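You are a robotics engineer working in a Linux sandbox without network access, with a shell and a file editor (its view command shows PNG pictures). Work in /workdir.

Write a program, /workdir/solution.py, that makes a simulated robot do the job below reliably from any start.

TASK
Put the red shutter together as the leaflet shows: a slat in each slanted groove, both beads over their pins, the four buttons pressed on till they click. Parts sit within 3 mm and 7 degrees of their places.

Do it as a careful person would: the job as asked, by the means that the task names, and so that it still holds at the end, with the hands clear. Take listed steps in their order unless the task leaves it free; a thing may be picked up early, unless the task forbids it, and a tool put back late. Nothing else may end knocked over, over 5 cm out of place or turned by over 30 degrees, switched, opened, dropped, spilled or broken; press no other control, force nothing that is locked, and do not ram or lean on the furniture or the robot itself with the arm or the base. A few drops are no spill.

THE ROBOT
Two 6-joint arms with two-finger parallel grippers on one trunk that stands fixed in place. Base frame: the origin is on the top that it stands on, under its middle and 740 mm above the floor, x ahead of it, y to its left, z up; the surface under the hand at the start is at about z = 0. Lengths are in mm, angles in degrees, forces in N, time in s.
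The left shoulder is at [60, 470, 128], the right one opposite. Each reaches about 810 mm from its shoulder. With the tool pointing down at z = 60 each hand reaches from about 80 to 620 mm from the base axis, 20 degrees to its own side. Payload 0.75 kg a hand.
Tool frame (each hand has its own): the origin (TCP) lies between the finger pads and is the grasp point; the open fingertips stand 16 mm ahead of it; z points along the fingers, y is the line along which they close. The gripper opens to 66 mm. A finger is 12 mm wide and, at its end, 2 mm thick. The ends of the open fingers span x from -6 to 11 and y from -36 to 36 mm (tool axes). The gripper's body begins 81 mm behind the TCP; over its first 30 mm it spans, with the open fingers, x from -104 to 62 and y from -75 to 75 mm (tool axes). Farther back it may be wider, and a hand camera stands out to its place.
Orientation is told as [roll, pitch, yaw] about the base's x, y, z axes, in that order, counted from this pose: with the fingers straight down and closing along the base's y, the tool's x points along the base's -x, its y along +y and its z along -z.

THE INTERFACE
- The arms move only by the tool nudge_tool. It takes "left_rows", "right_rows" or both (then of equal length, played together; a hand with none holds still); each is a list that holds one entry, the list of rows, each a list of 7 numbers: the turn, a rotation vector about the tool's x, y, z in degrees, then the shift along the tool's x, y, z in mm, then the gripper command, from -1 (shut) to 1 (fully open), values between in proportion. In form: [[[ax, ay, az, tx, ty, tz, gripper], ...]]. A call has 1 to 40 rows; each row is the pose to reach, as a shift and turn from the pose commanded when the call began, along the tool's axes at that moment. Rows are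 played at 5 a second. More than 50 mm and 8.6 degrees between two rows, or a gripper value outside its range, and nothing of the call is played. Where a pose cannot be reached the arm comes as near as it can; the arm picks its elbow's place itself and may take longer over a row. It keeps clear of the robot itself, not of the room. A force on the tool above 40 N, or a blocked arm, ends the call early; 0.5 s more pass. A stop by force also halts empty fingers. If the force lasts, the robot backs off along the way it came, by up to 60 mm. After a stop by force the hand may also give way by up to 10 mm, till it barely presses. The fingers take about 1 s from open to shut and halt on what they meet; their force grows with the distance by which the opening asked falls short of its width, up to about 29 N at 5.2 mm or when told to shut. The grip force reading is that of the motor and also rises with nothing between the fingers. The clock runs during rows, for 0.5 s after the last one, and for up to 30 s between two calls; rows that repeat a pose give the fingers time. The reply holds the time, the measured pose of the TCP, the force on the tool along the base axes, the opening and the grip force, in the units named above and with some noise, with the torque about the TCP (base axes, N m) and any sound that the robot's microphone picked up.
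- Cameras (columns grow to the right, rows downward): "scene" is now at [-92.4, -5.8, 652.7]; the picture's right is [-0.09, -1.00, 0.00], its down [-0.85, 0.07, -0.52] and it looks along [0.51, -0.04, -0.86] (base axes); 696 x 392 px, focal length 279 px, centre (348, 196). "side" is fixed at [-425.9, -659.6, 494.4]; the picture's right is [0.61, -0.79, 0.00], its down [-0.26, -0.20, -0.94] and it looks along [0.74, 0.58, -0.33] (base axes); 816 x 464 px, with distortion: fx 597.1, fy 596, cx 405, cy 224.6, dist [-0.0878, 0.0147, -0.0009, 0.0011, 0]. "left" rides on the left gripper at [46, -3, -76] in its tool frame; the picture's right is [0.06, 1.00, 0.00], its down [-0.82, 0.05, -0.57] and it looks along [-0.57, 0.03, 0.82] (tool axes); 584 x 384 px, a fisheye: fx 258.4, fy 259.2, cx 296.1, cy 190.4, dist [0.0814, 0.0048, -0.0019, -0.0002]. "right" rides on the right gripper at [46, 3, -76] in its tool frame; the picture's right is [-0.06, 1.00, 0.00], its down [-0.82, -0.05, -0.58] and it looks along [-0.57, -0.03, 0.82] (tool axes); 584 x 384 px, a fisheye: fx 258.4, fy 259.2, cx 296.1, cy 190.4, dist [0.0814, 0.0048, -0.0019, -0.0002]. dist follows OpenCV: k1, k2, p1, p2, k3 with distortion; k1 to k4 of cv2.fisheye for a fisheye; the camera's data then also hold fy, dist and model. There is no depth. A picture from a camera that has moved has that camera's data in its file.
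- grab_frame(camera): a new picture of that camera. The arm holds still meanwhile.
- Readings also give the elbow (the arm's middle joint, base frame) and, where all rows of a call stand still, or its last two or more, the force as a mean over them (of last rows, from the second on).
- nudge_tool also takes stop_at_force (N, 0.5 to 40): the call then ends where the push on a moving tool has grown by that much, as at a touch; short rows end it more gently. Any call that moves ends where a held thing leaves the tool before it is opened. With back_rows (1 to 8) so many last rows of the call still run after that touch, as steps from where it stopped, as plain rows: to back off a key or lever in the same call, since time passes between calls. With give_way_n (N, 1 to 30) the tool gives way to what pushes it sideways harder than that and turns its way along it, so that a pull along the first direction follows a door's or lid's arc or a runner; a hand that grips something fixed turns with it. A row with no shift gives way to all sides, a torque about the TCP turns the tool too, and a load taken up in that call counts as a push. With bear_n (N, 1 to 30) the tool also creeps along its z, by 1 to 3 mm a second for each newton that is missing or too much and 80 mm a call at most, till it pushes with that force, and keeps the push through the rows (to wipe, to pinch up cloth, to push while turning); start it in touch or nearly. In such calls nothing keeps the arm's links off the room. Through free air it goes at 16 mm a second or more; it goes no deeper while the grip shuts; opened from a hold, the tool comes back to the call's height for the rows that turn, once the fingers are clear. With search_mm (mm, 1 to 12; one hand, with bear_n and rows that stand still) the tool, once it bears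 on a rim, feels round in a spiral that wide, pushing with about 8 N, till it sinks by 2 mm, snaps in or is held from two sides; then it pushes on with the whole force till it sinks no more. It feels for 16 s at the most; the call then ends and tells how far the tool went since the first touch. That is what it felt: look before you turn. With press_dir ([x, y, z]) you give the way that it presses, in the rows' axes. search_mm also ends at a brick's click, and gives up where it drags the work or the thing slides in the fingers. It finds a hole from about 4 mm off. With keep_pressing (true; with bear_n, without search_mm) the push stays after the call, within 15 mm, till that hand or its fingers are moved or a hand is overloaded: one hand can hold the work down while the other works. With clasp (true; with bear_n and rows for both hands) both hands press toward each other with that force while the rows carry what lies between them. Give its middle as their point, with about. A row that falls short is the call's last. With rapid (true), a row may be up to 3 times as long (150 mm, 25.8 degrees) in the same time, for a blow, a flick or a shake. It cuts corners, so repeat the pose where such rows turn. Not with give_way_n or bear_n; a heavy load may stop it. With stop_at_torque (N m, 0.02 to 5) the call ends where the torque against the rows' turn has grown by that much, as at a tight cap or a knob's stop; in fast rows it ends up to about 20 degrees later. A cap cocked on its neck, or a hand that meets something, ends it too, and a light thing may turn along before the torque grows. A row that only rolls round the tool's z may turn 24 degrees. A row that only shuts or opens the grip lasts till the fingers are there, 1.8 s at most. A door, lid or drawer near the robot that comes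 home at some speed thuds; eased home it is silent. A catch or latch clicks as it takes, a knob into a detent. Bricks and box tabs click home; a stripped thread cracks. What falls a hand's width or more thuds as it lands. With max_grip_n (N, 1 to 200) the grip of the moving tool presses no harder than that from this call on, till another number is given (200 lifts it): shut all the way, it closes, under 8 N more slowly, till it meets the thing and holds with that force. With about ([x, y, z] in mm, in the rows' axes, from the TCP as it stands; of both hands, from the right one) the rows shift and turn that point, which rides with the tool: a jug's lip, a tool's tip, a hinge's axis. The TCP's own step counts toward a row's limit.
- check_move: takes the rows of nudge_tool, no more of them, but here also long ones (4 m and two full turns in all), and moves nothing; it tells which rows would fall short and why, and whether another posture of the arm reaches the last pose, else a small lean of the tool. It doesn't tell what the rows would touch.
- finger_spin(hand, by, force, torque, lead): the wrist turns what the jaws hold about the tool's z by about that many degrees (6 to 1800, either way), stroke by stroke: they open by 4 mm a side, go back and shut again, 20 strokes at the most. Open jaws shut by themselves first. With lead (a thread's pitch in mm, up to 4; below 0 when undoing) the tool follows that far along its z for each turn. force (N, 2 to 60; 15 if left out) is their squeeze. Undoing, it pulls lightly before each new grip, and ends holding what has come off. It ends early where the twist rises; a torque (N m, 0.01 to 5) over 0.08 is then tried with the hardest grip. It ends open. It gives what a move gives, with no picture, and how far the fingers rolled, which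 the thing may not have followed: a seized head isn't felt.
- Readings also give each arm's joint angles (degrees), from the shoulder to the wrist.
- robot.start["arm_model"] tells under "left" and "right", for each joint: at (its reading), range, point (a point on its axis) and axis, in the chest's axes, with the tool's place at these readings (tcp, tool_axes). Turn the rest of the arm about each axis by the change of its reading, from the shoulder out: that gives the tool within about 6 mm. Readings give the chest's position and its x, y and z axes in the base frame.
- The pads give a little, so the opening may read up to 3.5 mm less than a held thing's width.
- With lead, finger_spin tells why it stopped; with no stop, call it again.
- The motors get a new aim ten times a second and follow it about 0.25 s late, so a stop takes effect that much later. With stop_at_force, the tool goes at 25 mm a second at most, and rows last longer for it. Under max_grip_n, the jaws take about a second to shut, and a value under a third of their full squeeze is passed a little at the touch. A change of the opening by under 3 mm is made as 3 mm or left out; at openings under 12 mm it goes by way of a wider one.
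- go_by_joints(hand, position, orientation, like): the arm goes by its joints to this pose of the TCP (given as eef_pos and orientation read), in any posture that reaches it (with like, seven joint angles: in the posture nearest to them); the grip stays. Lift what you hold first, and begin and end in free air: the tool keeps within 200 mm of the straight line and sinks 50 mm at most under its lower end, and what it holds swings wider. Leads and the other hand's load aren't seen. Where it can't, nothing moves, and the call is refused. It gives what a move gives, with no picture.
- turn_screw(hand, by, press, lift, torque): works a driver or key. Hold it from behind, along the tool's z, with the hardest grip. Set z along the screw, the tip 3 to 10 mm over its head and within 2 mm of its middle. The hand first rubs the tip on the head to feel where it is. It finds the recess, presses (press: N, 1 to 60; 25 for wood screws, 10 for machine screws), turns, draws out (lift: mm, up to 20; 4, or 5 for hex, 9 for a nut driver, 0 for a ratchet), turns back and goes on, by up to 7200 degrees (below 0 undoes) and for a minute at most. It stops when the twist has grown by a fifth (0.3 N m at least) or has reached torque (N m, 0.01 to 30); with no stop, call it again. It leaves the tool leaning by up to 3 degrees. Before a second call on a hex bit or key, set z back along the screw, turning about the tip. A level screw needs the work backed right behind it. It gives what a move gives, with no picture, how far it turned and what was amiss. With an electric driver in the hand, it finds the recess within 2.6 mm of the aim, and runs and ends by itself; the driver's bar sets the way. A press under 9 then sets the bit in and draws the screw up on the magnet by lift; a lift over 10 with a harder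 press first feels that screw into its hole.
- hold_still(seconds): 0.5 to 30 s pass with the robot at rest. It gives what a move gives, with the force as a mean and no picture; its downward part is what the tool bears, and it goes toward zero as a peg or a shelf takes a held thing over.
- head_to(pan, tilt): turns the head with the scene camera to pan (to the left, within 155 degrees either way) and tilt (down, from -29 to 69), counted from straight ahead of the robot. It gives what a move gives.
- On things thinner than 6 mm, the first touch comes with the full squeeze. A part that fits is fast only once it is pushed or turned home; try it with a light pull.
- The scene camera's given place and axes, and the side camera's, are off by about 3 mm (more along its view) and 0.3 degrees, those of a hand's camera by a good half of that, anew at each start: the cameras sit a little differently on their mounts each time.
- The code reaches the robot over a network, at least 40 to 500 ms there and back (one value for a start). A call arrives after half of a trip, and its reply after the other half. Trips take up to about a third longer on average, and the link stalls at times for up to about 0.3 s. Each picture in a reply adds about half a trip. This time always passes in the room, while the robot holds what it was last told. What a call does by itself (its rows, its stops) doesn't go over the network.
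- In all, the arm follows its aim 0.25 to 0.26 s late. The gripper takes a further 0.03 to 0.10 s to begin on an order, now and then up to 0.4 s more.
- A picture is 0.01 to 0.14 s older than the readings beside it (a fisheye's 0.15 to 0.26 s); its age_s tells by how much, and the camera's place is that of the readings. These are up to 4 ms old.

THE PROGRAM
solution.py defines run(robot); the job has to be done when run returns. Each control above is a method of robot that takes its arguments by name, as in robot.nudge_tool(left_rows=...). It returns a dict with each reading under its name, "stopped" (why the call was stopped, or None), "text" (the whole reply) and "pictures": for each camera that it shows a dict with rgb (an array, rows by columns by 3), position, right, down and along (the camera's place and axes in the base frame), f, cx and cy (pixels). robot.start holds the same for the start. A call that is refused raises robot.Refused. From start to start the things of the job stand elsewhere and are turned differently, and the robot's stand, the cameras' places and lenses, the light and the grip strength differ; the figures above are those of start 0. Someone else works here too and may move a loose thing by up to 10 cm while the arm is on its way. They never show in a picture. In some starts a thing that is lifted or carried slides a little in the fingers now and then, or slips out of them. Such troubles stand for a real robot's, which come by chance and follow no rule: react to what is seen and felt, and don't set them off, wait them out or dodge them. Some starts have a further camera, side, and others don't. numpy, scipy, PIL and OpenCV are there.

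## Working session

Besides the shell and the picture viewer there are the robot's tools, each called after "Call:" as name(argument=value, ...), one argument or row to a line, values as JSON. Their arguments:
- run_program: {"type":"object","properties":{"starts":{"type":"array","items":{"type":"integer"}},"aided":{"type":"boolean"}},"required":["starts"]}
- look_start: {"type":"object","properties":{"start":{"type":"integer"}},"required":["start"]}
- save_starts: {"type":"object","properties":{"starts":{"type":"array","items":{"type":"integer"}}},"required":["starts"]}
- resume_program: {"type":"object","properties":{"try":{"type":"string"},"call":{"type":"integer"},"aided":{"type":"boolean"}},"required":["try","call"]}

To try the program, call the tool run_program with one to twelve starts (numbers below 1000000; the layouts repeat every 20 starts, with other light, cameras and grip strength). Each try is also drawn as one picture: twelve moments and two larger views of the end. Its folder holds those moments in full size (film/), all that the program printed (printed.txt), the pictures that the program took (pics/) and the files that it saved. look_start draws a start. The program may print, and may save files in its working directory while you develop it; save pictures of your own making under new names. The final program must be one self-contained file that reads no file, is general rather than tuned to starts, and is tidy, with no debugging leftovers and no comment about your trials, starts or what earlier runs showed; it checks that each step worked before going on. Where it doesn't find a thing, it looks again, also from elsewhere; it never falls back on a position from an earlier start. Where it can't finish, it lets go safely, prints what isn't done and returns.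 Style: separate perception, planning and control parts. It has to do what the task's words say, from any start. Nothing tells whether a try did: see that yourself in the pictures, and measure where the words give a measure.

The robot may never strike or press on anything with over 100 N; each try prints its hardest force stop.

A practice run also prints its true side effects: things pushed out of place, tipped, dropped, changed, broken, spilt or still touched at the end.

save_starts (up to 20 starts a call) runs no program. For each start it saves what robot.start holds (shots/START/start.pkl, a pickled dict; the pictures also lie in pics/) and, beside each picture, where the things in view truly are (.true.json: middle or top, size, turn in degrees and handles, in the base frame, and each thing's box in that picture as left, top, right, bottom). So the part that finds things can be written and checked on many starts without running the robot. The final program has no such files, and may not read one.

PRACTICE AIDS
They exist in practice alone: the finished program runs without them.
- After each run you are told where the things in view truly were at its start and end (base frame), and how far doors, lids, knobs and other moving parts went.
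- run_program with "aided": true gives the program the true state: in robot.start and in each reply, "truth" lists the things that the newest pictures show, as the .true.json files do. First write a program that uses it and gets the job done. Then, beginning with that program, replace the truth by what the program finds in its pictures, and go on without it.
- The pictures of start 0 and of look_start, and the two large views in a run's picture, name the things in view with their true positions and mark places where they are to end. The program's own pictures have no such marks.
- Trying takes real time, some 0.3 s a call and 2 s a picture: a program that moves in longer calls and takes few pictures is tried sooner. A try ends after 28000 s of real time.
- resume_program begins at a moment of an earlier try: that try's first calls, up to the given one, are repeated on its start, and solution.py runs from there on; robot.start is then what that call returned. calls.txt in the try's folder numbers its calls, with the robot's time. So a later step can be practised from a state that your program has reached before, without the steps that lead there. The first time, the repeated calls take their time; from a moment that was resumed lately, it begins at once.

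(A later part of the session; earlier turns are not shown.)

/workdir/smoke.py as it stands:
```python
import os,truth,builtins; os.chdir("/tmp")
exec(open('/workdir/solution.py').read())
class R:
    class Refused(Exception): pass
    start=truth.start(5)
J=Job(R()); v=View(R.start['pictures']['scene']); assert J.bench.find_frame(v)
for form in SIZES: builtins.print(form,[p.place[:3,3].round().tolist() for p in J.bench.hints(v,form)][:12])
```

```bash
cd /workdir && cat src/e_kinematics.py src/f_planning.py src/f_z_plans.py
```

```text
# ============================== planning ==============================

JOINTS = [0, 1, 3, 4, 5, 6]                 # the readings hold a seventh joint that never moves


class Chain:
    """Forward and inverse kinematics of one arm, in the base frame."""

    def __init__(self, model, chest, mount):
        self.home = np.array(model["at"])[JOINTS]
        self.limits = np.array(model["range"])[JOINTS]
        self.axes = unit(np.array(model["axis"])[JOINTS]) @ chest[:3, :3].T
        self.points = apply(chest, np.array(model["point"])[JOINTS])
        self.tool = chest @ from_axes(np.array(model["tool_axes"]).T, model["tcp"])
        self.shoulder, elbow, wrist = self.points[[1, 2, 4]]
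        self.upper, self.fore = norm(elbow - self.shoulder), norm(wrist - elbow)
        self.hand = norm(self.tool[:3, 3] - wrist)
        self.home_fold = self.fold(wrist)
        self.offsets, self.stand, self.mount, self.as_read = np.zeros(6), np.eye(4), mount, self

    def corrected(self, errors):
        """This arm with errors in its joints' zeros, its camera's seat and its stand."""
        out = copy.copy(self)
        out.offsets, out.mount = errors[:6], self.mount @ pose(errors[6:9], errors[9:12])
        out.stand = pose(self.shoulder + errors[12:15], errors[15:18]) @ pose(-self.shoulder)
        return out

    def frames(self, q):
        """The tool's pose, and each joint's axis and a point on it."""
        t, axes, points = self.stand, np.empty((6, 3)), np.empty((6, 3))
        for j, angle in enumerate(q + self.offsets - self.home):
            axes[j], points[j] = t[:3, :3] @ self.axes[j], apply(t, self.points[j])
            step = turned(self.axes[j] * angle)
            step[:3, 3] = self.points[j] - step[:3, :3] @ self.points[j]
            t = t @ step
        return t @ self.tool, axes, points

    def forward(self, q):
        return self.frames(q)[0]

    def jacobian(self, q):
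        tool, axes, points = self.frames(q)
        return tool, np.vstack([np.radians(np.cross(axes, tool[:3, 3] - points)).T, axes.T])

    def fold(self, wrist):
        """Bearing, lean of the upper arm and bend of the elbow that bring the wrist to this point."""
        way = wrist - self.shoulder
        span = np.clip(norm(way), 30, self.upper + self.fore - 0.1)
        rise = np.arccos((self.upper ** 2 + span ** 2 - self.fore ** 2) / (2 * self.upper * span))
        lean = np.arccos(way[2] / norm(way)) - rise
        bend = np.arccos((span ** 2 - self.upper ** 2 - self.fore ** 2) / (2 * self.upper * self.fore))
        return np.degrees([np.arctan2(way[1], way[0]) * np.sign(self.axes[0, 2]), lean, bend])

    def posture(self, target):
        """Joint angles for this pose, with the elbow up and the wrist bent forward; or None."""
        wrist = apply(inv(self.stand) @ target, -Z * self.hand)
        if norm(wrist - self.shoulder) > self.upper + self.fore - 1:
            return None
        q = np.r_[self.home[:3] + self.fold(wrist) - self.home_fold, 0, 0, 0]
        straight, axes, _ = self.frames(q - self.offsets)
        signs = np.sign([axes[3] @ straight[:3, 2], axes[4] @ straight[:3, 1], axes[5] @ straight[:3, 2]])
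        turn = Rotation.from_matrix(straight[:3, :3].T @ target[:3, :3] @ turned((0, 1e-3, 0))[:3, :3])
        q[3:] = turn.as_euler("ZYZ", degrees=True) * signs
        if q[4] < 0:
            q[3:] = q[3] + 180, -q[4], q[5] + 180
        return self.solve(target, (q - self.offsets + 180) % 360 - 180)

    def solve(self, target, q):
        """Joint angles near q that give this pose, or None."""
        q, scale = np.array(q, float), np.array([1, 1, 1, 4, 4, 4.0])
        for _ in range(25):
            tool, jacobian = self.jacobian(q)
            error = gap(tool, target) * scale
            if norm(error) < 0.01:
                return q
            jacobian = jacobian * scale[:, None]
            step = np.linalg.solve(jacobian.T @ jacobian + 0.02 * np.eye(6), jacobian.T @ error)
            q += step * min(1, 15 / np.abs(step).max())
        return None

    def ease(self, q):
        """Degrees to the nearest joint limit, stretched elbow or straight wrist."""
        return min((q - self.limits[:, 0]).min(), (self.limits[:, 1] - q).min(),
                   q[2] - self.home[2] + self.home_fold[2] - 12, q[4] - 12)

    def loads(self, q):
        """Roughly the torque of the arm's weight about each joint, in N m."""
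        tool, axes, points = self.frames(q)
        masses = [(1, 0.8, 0.3 * points[1] + 0.7 * points[2]), (2, 0.6, 0.5 * (points[2] + points[4])),
                  (4, 0.9, 0.5 * (points[4] + tool[:3, 3]))]
        out = np.zeros(6)
        for last, mass, place in masses:
            arms = np.cross(place - points[:last + 1], -Z * mass * 9.81e-3)
            out[:last + 1] += (arms * axes[:last + 1]).sum(1)
        return out


class Calibration:
    """How the arms truly stand against their readings, and where the frame is: learnt from the hands' pictures."""

    ARM_SPREAD = [2.5] * 6 + [1.5, 1.5, 2, 0.2, 0.2, 0.2] + [1.2, 1.2, 1.2, 0.2, 0.2, 0.01]
    SPREAD = np.array(ARM_SPREAD * 2 + [5, 5, 0.4, 0.03, 0.03, 0.5])
    FLOOR = np.diag([0.35] * 3 + [0.07] * 3) ** 2

    def __init__(self, arms, frame):
        self.arms, self.first_frame = arms, frame
        self.values, self.sightings = np.zeros(len(self.SPREAD)), []

    def chain(self, arm, values):
        return arm.model.corrected(values[18 * self.arms.index(arm):][:18])

    def frame(self, values=None):
        return nudged(self.first_frame, (self.values if values is None else values)[-6:])

    def count(self, arm):
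        return sum(sighting[0] is arm for sighting in self.sightings)

    def learn_grip(self, arm, seen):
        """A gripped part, seen at this pose from the camera, lies midway between the fingers."""
        self.learn(arm, lambda values: (self.chain(arm, values).mount @ seen)[1:2, 3] / 0.3)

    def learn_frame(self, arm, joints, fit):
        weight = np.linalg.inv(np.linalg.cholesky(fit.covariance + self.FLOOR))

        def misfit(values):
            chain = self.chain(arm, values)
            off = inv(chain.forward(joints) @ chain.mount) @ self.frame(values) @ inv(fit.seen)
            return weight @ np.r_[off[:3, 3], turn_of(off)]

        self.learn(arm, misfit)

    def learn(self, arm, misfit):
        self.sightings.append([arm, misfit, None])
        young = self.count(arm) < 5
        for _ in range(3):
            information, pull = np.diag(self.SPREAD ** -2), self.values / self.SPREAD ** 2
            for sighting in self.sightings:
                errors = sighting[1](self.values)
                fresh = young and sighting[0] is arm
                if fresh or sighting[2] is None:
                    steps = 0.01 * np.eye(len(self.values))
                    sighting[2] = np.stack([sighting[1](self.values + step) - errors for step in steps], 1) / 0.01
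                trust = 1 if fresh else 1 / (1 + errors @ errors / 60)
                information = information + trust * sighting[2].T @ sighting[2]
                pull = pull + trust * sighting[2].T @ errors
            self.values = self.values - np.linalg.solve(information, pull)
        for each in self.arms:
            each.chain = self.chain(each, self.values)


class Blocked(Exception):
    """A step cannot be done from here."""


class GiveUp(Exception):
    """The job cannot be finished."""


def rod(a, b, width):
    along = unit(b - a)
    across = unit(np.cross(along, X if abs(along[2]) > 0.9 else Z))
    axes = np.array([along, across, np.cross(along, across)]).T
    return Box(from_axes(axes, (a + b) / 2), (norm(b - a), width, width))


HAND_BODY = [Box.between((-27, -76, -97), (27, 76, -68)),        # the fingers' rail, in the tool's axes
             Box.between((27, -9, -92), (62, 9, -68)),           # the camera
             Box.between((-104, -24, -142), (-27, 24, -90)),     # the bracket across from it
             Box.between((-40, -34, -230), (32, 34, -97))]       # the wrist


def finger_slices(opening, marks):
    """The fingers are wedges: for each, blocks between these distances from its tip."""
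    return [Box.between((-4 - 0.42 * min(far, 58), s * opening / 2, 16 - near),
                        (8 + 0.48 * min(far, 58), s * (opening / 2 + min(2 + 0.43 * far, 25)), 16 - far))
            for s in (1, -1) for near, far in marks]


@functools.lru_cache(maxsize=None)
def hand_points(opening):
    slices = finger_slices(opening, [(s, s) for s in (0, 5, 10, 15, 21, 28, 36, 46, 58, 72)])
    return np.vstack([block.surface(16) for block in HAND_BODY + slices])


def arm_blocks(chain, q, opening):
    tool, _, points = chain.frames(q)
    hand = HAND_BODY + finger_slices(opening, ((0, 8), (8, 20), (20, 38), (38, 84)))
    return [rod(points[1], points[2], 90), rod(points[2], points[4], 70)] + [block.moved(tool) for block in hand]


def pillar(foot, width, height):
    """An eight-sided block."""
    return [Box(pose(foot + Z * height / 2, (0, 0, yaw)), (width, 0.414 * width, height)) for yaw in range(0, 180, 45)]


def robot_feet(chains):
    """What the camera post and the arms stand on."""
    blocks = pillar(np.zeros(3), 104, 55) + [Box.between((-40, -40, 55), (40, 40, 115))]
    for chain in chains:
        foot = chain.shoulder * [1, 1, 0]
        blocks += pillar(foot, 202, 10) + pillar(foot, 132, 82) + pillar(foot, 110, 170)
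        blocks.append(Box.between(foot + (-200, -55, 0), foot + (-60, 55, 62)))
    return blocks


class Space:
    """The room as one arm has to mind it, with this opening and this load (a block in the tool's axes)."""

    def __init__(self, chain, blocks, opening, load=None):
        self.chain = chain
        self.points = hand_points(round(opening))
        self.load = np.empty((0, 3)) if load is None else load.surface(12)
        self.back = np.array([inv(block.place) for block in blocks])
        self.half = np.array([block.half for block in blocks])

    def room(self, points, most=45.0):
        """How far these points are from the nearest block."""
        middle = points.mean(0)
        reach = np.linalg.norm(points - middle, axis=1).max() + most
        near = box_distance(self.back[:, :3, :3] @ middle + self.back[:, :3, 3], self.half) < reach
        local = points @ self.back[near, :3, :3].transpose(0, 2, 1) + self.back[near, None, :3, 3]
        return box_distance(local, self.half[near, None]).min(initial=most)

    def clearance(self, q, with_load=True):
        tool, _, joints = self.chain.frames(q)
        points = apply(tool, np.vstack([self.points, self.load]) if with_load else self.points)
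        forearm = joints[2] + np.linspace(0, 1, 9)[:, None] * (joints[4] - joints[2])
        upper = rod(joints[1], joints[2], 80)
        least = min(points[:, 2].min(), self.room(points), self.room(forearm, 77) - 32, upper.distance(points).min())
        return min(least, self.leeway(q)) if norm(tool[:3, 3] - self.chain.shoulder) < 300 else least

    def leeway(self, q):
        """How far the hand is from the ring round the arm's foot that the robot keeps it out of."""
        x, y, z = (apply(self.chain.as_read.forward(q), hand_points(66)) - self.chain.shoulder * [1, 1, 0]).T
        return box_distance(np.c_[np.hypot(x, y), z - 64], np.array([110, 22])).min()

    def allows(self, tool, clearance, ease=4.0, with_load=True):
        """The posture for this pose if it is easy and clear enough, else None."""
        q = self.chain.posture(tool)
        return q if q is not None and self.chain.ease(q) >= ease and self.clearance(q, with_load) >= clearance else None

    def line(self, q, target):
        """Postures along the straight way from q to a pose, or None."""
        path, least = [q], min(1, self.chain.ease(q) - 1)
        for tool in steps_between(self.chain.forward(q), target, 14, 3):
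            q = self.chain.solve(tool, q)
            if q is None or self.chain.ease(q) < least or np.abs(q - path[-1]).max() > 20:
                return None
            path.append(q)
        return path

    @staticmethod
    def swing(a, b):
        return list(np.linspace(a, b, 2 + int(np.abs(b - a).max() / 2)))

    def is_clear(self, path, ends, margin=16.0):
        """Whether the path keeps the margin, or near the route's ends at least as much room as they have."""
        places, needed = np.array([self.chain.forward(q)[:3, 3] for q in path]), margin
        for end in ends:
            apart = np.linalg.norm(places - self.chain.forward(end)[:3, 3], axis=1)
            needed = np.minimum(needed, self.clearance(end) - 1.5 + 0.2 * np.maximum(apart - 25, 0))
        return all(self.clearance(q) >= least for q, least in zip(path, needed))

    def exits(self, q):
        """Ways out of a posture into freer air: none, upward and toward the shoulder, or back along the fingers."""
        yield [q]
        tool = self.chain.forward(q)
        inward = unit((self.chain.shoulder - tool[:3, 3]) * [1, 1, 0])
        steps = ((35, 0), (70, 0), (35, 50), (70, 60), (130, 30), (130, 120), (200, 100), (60, -80), (150, -100))
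        for shift in [Z * up + inward * back for up, back in steps] + [-100 * tool[:3, 2]]:
            path = self.line(q, shifted(tool, shift))
            if path and self.is_clear(path, [q]):
                yield path

    def route(self, q, goal, rest):
        """A clear path between two postures: straight, by the joints, by way of the resting one, or drawn in."""
        direct = self.line(q, self.chain.forward(goal))
        if direct and np.abs(direct[-1] - goal).max() < 5 and self.is_clear(direct, [q, goal]):
            return direct
        pairs = sorted(((a, b[::-1]) for b in list(self.exits(goal)) for a in list(self.exits(q))),
                       key=lambda pair: len(pair[0]) + len(pair[1]))
        for middle in ([], [rest], [np.r_[end[0], rest[1:]] for end in (q, goal)]):
            for out, into in pairs:
                stops = [out[-1]] + middle + [into[0]]
                across = [p for a, b in zip(stops, stops[1:]) for p in self.swing(a, b)]
                if self.is_clear(across, [q, goal]):
                    return out + across + into
        raise Blocked("no clear way for the arm")


OPENINGS = {"slat": 20.0, "flat slat": 46.0, "bead": 35.0, "button": 30.0}      # the fingers as they come to a part
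RELEASES = {"slat": 14.0, "bead": 35.0, "button": 28.0}                         # and as they leave it in its seat
LEANS = {"slat": (0, 10, 20), "flat slat": (0, 20, -20), "bead": (0, 12), "button": (0, 14, 28, -14, -28, -40)}
SEAT_HEIGHTS = {"slat": (18, 67), "bead": (2, 47), "button": (0, 47)}      # the lowest and highest stop over a seat
LOOK_FROM, WIDE = 50.0, 66.0
PASSING, SETTING_DOWN = 6, 100          # what these ways to change the grip cost in merit
TIGHTEST = -4                           # the least clearance at a grip, since the blocks are larger than the things
ROOMY = 18                              # the merit of a grip that has room enough
ASTRAY = 50                             # the merit of taking a part that has fallen or been set down, and is in the way

# From a slat's axes in the hand that gives it to its axes in the hand that takes it, and how far the first points down.
HANDOVERS = {"slat": ([turned((0, 180, 0))], 0),
             "flat slat": ([turned((0, 0, 180)) @ turned((quarter, 0, 0)) for quarter in (90, -90)], 45)}


def hold(form, lean):
    """A part's pose in the tool's axes: fingers across its y, leaning so that they point toward its +x."""
    tips = {"slat": (-34, 0, -2), "flat slat": (-34, 0, -3 + 0.1 * abs(lean)), "bead": (-94, 0, -3.2),
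            "button": (0, 0, -5.2 + 0.08 * abs(lean))}[form]
    return inv(pose(tips, (0, -lean, 0)) @ tool_pose((0, 0, 0)) @ pose((-2, 0, -16)))


FROM_BEHIND = inv(tool_pose((-90, 0, -2), (0, 0, 90)) @ pose((-2, 0, -16)))     # a flat slat ahead of shut fingertips


def backed(tool, by=LOOK_FROM):
    return tool @ pose((0, 0, -by))


class Way:
    """How an arm holds a part at one place: the turn of the part's axes about their z, and the fingers' lean."""

    def __init__(self, arm, spin, lean, merit):
        self.arm, self.spin, self.lean, self.merit = arm, turned((0, 0, spin)), lean, merit


class Planner:
    """Chooses arms, grips and paths."""

    def __init__(self, bench):
        self.bench = bench
        self.failed = []            # the tool's poses in grips that came to nothing
        self.tightest = TIGHTEST

    def other(self, arm):
        return self.bench.arms[arm is self.bench.arms[0]]

    def space(self, arm, opening=None, without=(), alone=False):
        other, blocks = self.other(arm), self.bench.obstacles(without)
        if not alone:
            blocks += arm_blocks(other.chain, other.joints(), other.gap())
            blocks += [Box(other.place() @ other.held, SIZES[other.part.form])] if other.part else []
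        load = None
        if arm.part:        # with room for it to slide and droop in the fingers
            size = SIZES[arm.part.form]
            load = Box(arm.held, size + Z * (10 + 0.1 * size[0]))
        return Space(arm.chain, blocks, arm.gap() if opening is None else opening, load)

    @staticmethod
    def rest(arm, ahead=210, out=0, height=230):
        x, y, _ = arm.chain.shoulder
        return arm.chain.posture(tool_pose((x + ahead, y + np.sign(y) * out, height)))

    def viewpoints(self, point, across):
        """Arms and postures from which a hand's camera sees this point, with the fingers' line near that direction."""
        arms = sorted(self.bench.arms, key=lambda arm: norm(arm.chain.shoulder - point))
        spaces = [self.space(arm, WIDE, alone=True) for arm in arms]
        for lean, distance in ((0, 190), (18, 190), (0, 140), (35, 170), (50, 150)):
            for arm, space in zip(arms, spaces):
                options = []
                for bearing, spin in itertools.product(range(0, 360 if lean else 1, 45), range(0, 360, 30)):
                    leaning = pose(point, lean * turned((0, 0, bearing))[:3, 0])
                    tool = leaning @ tool_pose((0, 0, 0), (0, 0, spin)) @ pose((30, 0, -distance))
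                    q = space.allows(tool, 25, 8)
                    if q is not None:
                        options.append((100 * abs(tool[:3, 1] @ across) - abs(q[5]) / 10, q))
                if options:
                    yield arm, max(options, key=lambda option: option[0])[1]

    def merit(self, space, tools, ease):
        """How comfortable the worst of these poses is; None if one is out of reach or too tight."""
        worst = np.inf
        for tool in tools:
            q = space.chain.posture(tool)
            if q is None or space.chain.ease(q) < ease:
                return None
            clearance = space.clearance(q, with_load=False)
            if clearance < self.tightest:
                return None
            comfort = min(space.chain.ease(q), 20) + 3 * min(clearance, 4) + 10 * min(clearance, 0) - abs(q[5]) / 30
            worst = min(worst, comfort)
        return worst

    def ways(self, arm, form, place, opening, leans=(), heights=None, without=(), grip=None):
        """The best way for each lean in which this arm can hold a part at this place, or for a given grip.

        The hand has to get there from these heights, or else along its fingers."""
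        space, best = self.space(arm, opening, without, alone=True), {}
        grips = {lean: hold(form, lean) for lean in leans} if grip is None else {0: grip}
        for (lean, held), spin in itertools.product(grips.items(), range(0, 360, 20 if form == "button" else 180)):
            tool = place @ turned((0, 0, spin)) @ inv(held)
            if any(norm(gap(tool, other)) < 12 for other in self.failed):
                continue
            tools = [shifted(tool, place[:3, 2] * h) for h in heights] if heights else [tool, backed(tool)]
            merit = self.merit(space, tools, 6 if grip is None else 2)
            if merit is not None:
                alike = sum(norm(backed(tool)[:3, 3] - backed(other)[:3, 3]) < 12 for other in self.failed)
                merit -= abs(lean) / 4 + 10 * alike
                if lean not in best or merit > best[lean].merit:
                    best[lean] = Way(arm, spin, lean, merit)
        return sorted(best.values(), key=lambda way: -way.merit)

    def takes(self, part, place=None):
        place = part.place if place is None else place
        return [way for arm in self.bench.arms
                for way in self.ways(arm, part.form, place, OPENINGS[part.form], LEANS[part.form], without=[part])]

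    def shove(self, part):
        """For a slat that lies flat on the table with no room for the fingers: an arm, and the slat's poses before
        and after a push along its length that brings it into the open, if need be past a loose button. Else None."""
        def comfort(place):
            return max((way.merit for way in self.takes(part, place)), default=-100)

        if part.form != "flat slat" or part.place[2, 3] > 6 or comfort(part.place) > ROOMY:
            return None
        best, lane = (comfort(part.place), None), self.space(self.bench.arms[0], 0, [part, *self.bench.loose("button")])
        for arm, spin in itertools.product(self.bench.arms, (0, 180)):
            space, start = self.space(arm, 0, [part], alone=True), part.place @ turned((0, 0, spin))
            if any(norm(gap(start @ inv(FROM_BEHIND), other)) < 12 for other in self.failed):
                continue
            for length in range(0, 151, 15):
                end = start @ pose(X * length)
                tool, room = end @ inv(FROM_BEHIND), lane.room(Box(end, SIZES[part.form]).surface(6))
                if room < TIGHTEST / 2 or self.merit(space, [tool, backed(tool)], 6) is None:
                    break
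                best = max(best, (comfort(end) - 5 - length / 15, (arm, start, end)), key=lambda option: option[0])
        return best[1]

    def puts(self, arm, kind, seat, grip=None):
        leans = (0,) if kind == "slat" else LEANS[kind]
        return self.ways(arm, kind, self.bench.frame @ seat, RELEASES[kind], leans, SEAT_HEIGHTS[kind], grip=grip)

    def delivery(self, arm):
        """The best way to seat the part that this arm holds; None if it had better change its grip."""
        part = arm.part
        own = self.puts(arm, part.kind, part.seat, arm.held)
        if part.kind == "slat":
            square = part.form == "slat" and norm(gap(arm.held, hold("slat", 0))[3:]) < 8
            rivals = self.puts(self.other(arm), "slat", part.seat)
            own = [way for way in own if square and all(way.merit >= rival.merit - PASSING for rival in rivals)]
        return own[0] if own else None

    @staticmethod
    def change_of_grip(part, take, put):
        if (take.arm, take.lean, part.form) == (put.arm, put.lean, part.kind):
            return 0
        return PASSING * (1 if take.arm is not put.arm else 3) if part.kind == "slat" else SETTING_DOWN

    def options(self, parts, seats):
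        """For each part and seat, the best take and put: in one grip if that can be."""
        puts = [[way for arm in self.bench.arms for way in self.puts(arm, parts[0].kind, seat)] for seat in seats]
        table = {}
        for part in parts:
            takes, bonus = self.takes(part), ASTRAY * (part.form != part.kind or part.seat is not None)
            for index, ends in enumerate(puts):
                pairs = [(a.merit + b.merit - self.change_of_grip(part, a, b) + bonus, a, b)
                         for a in takes for b in ends]
                if pairs:
                    table[part, index] = max(pairs, key=lambda pair: pair[0])
        return table

    def choose(self, kind, seats):
        """The part, its seat and the way to take it, for the next step. If there is none, more is allowed next time."""
        parts = self.bench.loose(kind)
        table = self.options(parts, seats)
        self.tightest = TIGHTEST if table else max(self.tightest - 3, 2.5 * TIGHTEST)
        if not table:
            self.failed.clear()
            return None
        best = (-np.inf, None)
        for order in itertools.permutations(parts + [None] * (len(seats) - len(parts)), len(seats)):
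            pairs = [pair for pair in zip(order, range(len(seats))) if pair in table]
            total = sum(table[pair][0] + 1000 for pair in pairs)
            if pairs and total > best[0]:
                best = (total, pairs[0])
        part, index = best[1]
        return part, seats[index], table[part, index][1]

    def free_spot(self, arm, seat=None):
        """A pose on the bare table where the arm can set its part down; with a seat, handy for taking it there."""
        form = arm.part.form
        space, here = self.space(arm, alone=True), arm.place()[:3, 3]
        seats = [seat] if seat is not None and form in SEATS else []
        ends = [way for each, seat in itertools.product(self.bench.arms, seats) for way in self.puts(each, form, seat)]
        spots = [Part(form, pose((x, y, SIZES[form][2] / 2), (0, 0, yaw))) for x in range(60, 461, 40)
                 for y in range(-400, 401, 40) for yaw in ((0,) if form == "button" else (0, 90))]
        rooms = {spot: space.room(spot.block().surface(12), 50) for spot in spots}
        for spot in sorted(spots, key=lambda spot: norm(spot.place[:3, 3] - here) - 12 * rooms[spot]):
            if rooms[spot] <= 8 or FRAME_AREA.moved(self.bench.frame).distance(spot.place[:3, 3]) < 0:
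                continue
            ways = self.ways(arm, form, spot.place, OPENINGS[form], heights=(6, LOOK_FROM), grip=arm.held)
            if ways and (not ends or any(a.merit > 15 and not self.change_of_grip(spot, a, b)
                                         for a in self.takes(spot) for b in ends)):
                return spot.place @ ways[0].spin
        raise Blocked(f"no room to set the {form} down")

    def meeting(self, giver):
        """Where the giver is to hold out its slat to the other hand, and the turn to the slat's axes in that hand."""
        taker, (turns, dip), options = self.other(giver), HANDOVERS[giver.part.form], []
        spaces, side = [self.space(arm, alone=True) for arm in (giver, taker, taker)], np.sign(giver.chain.shoulder[1])
        for x, z, spin, turn in itertools.product((260, 320, 380), (210, 250, 300), range(0, 360, 30), turns):
            place = pose((x, 0, z), ((dip - 90) * side, 0, 0)) @ turned((0, 0, spin))
            taking = place @ turn @ inv(hold("slat", 0))
            tools = (place @ inv(giver.held), taking, backed(taking))
            postures = [space.chain.posture(tool) for space, tool in zip(spaces, tools)]
            if all(q is not None and giver.chain.ease(q) > 15 for q in postures):
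                twist = max(np.abs(q[[3, 5]]).max() for q in postures)
                options.append((z + 2 * twist, place, turn, postures))
        for _, place, turn, postures in sorted(options, key=lambda option: option[0]):
            if all(space.clearance(q) > 30 for space, q in zip(spaces, postures)):
                return place, turn
        raise Blocked("no place to pass the slat from hand to hand")
```

```bash
cd /workdir && diff -r src bak/src_058 && cat src/*.py > solution.py && cp solution.py bak/solution_059.py && python3 smoke.py; python3 lint.py | grep -v "unused local"; awk 'length>120' solution.py; grep -n -i -E "open\(|truth|pickle|log\(|import " solution.py; wc solution.py
```

```text
slat [[281.0, -416.0, 24.0], [292.0, -449.0, 24.0], [245.0, 223.0, 24.0], [263.0, 288.0, 24.0], [254.0, 256.0, 24.0], [272.0, -383.0, 24.0], [237.0, 190.0, 24.0], [272.0, 321.0, 24.0], [301.0, -483.0, 24.0], [382.0, -372.0, 24.0], [180.0, -495.0, 24.0], [167.0, 572.0, 24.0]]
flat slat [[3.0, 555.0, 46.0], [-23.0, 552.0, 24.0], [-41.0, -553.0, 24.0], [4.0, -557.0, 46.0], [-26.0, 568.0, 4.0], [-26.0, -568.0, 4.0], [251.0, 196.0, 4.0], [286.0, -401.0, 4.0], [277.0, -387.0, 24.0], [264.0, -373.0, 46.0], [241.0, 189.0, 24.0], [231.0, 183.0, 46.0]]
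bead [[139.0, -102.0, 16.0], [97.0, -105.0, 16.0]]
button [[120.0, 272.0, 8.0], [122.0, -372.0, 8.0], [-36.0, -98.0, 8.0], [96.0, 158.0, 8.0], [254.0, -324.0, 8.0], [360.0, 322.0, 8.0], [-60.0, 232.0, 8.0], [620.0, 460.0, 8.0], [222.0, -516.0, 8.0], [120.0, -286.0, 8.0], [146.0, -292.0, 8.0], [100.0, 82.0, 8.0]]
unused def run
unused global run
blank3 []
10:import copy
11:import functools
12:import itertools
14:import cv2
15:import numpy as np
16:from scipy.spatial.transform import Rotation
17:from scipy.stats import qmc
504:    return np.log(np.clip(rgb.min(-1), 60, None) / 60) * (1 - red(rgb))
 1935 12397 96933 solution.py
```

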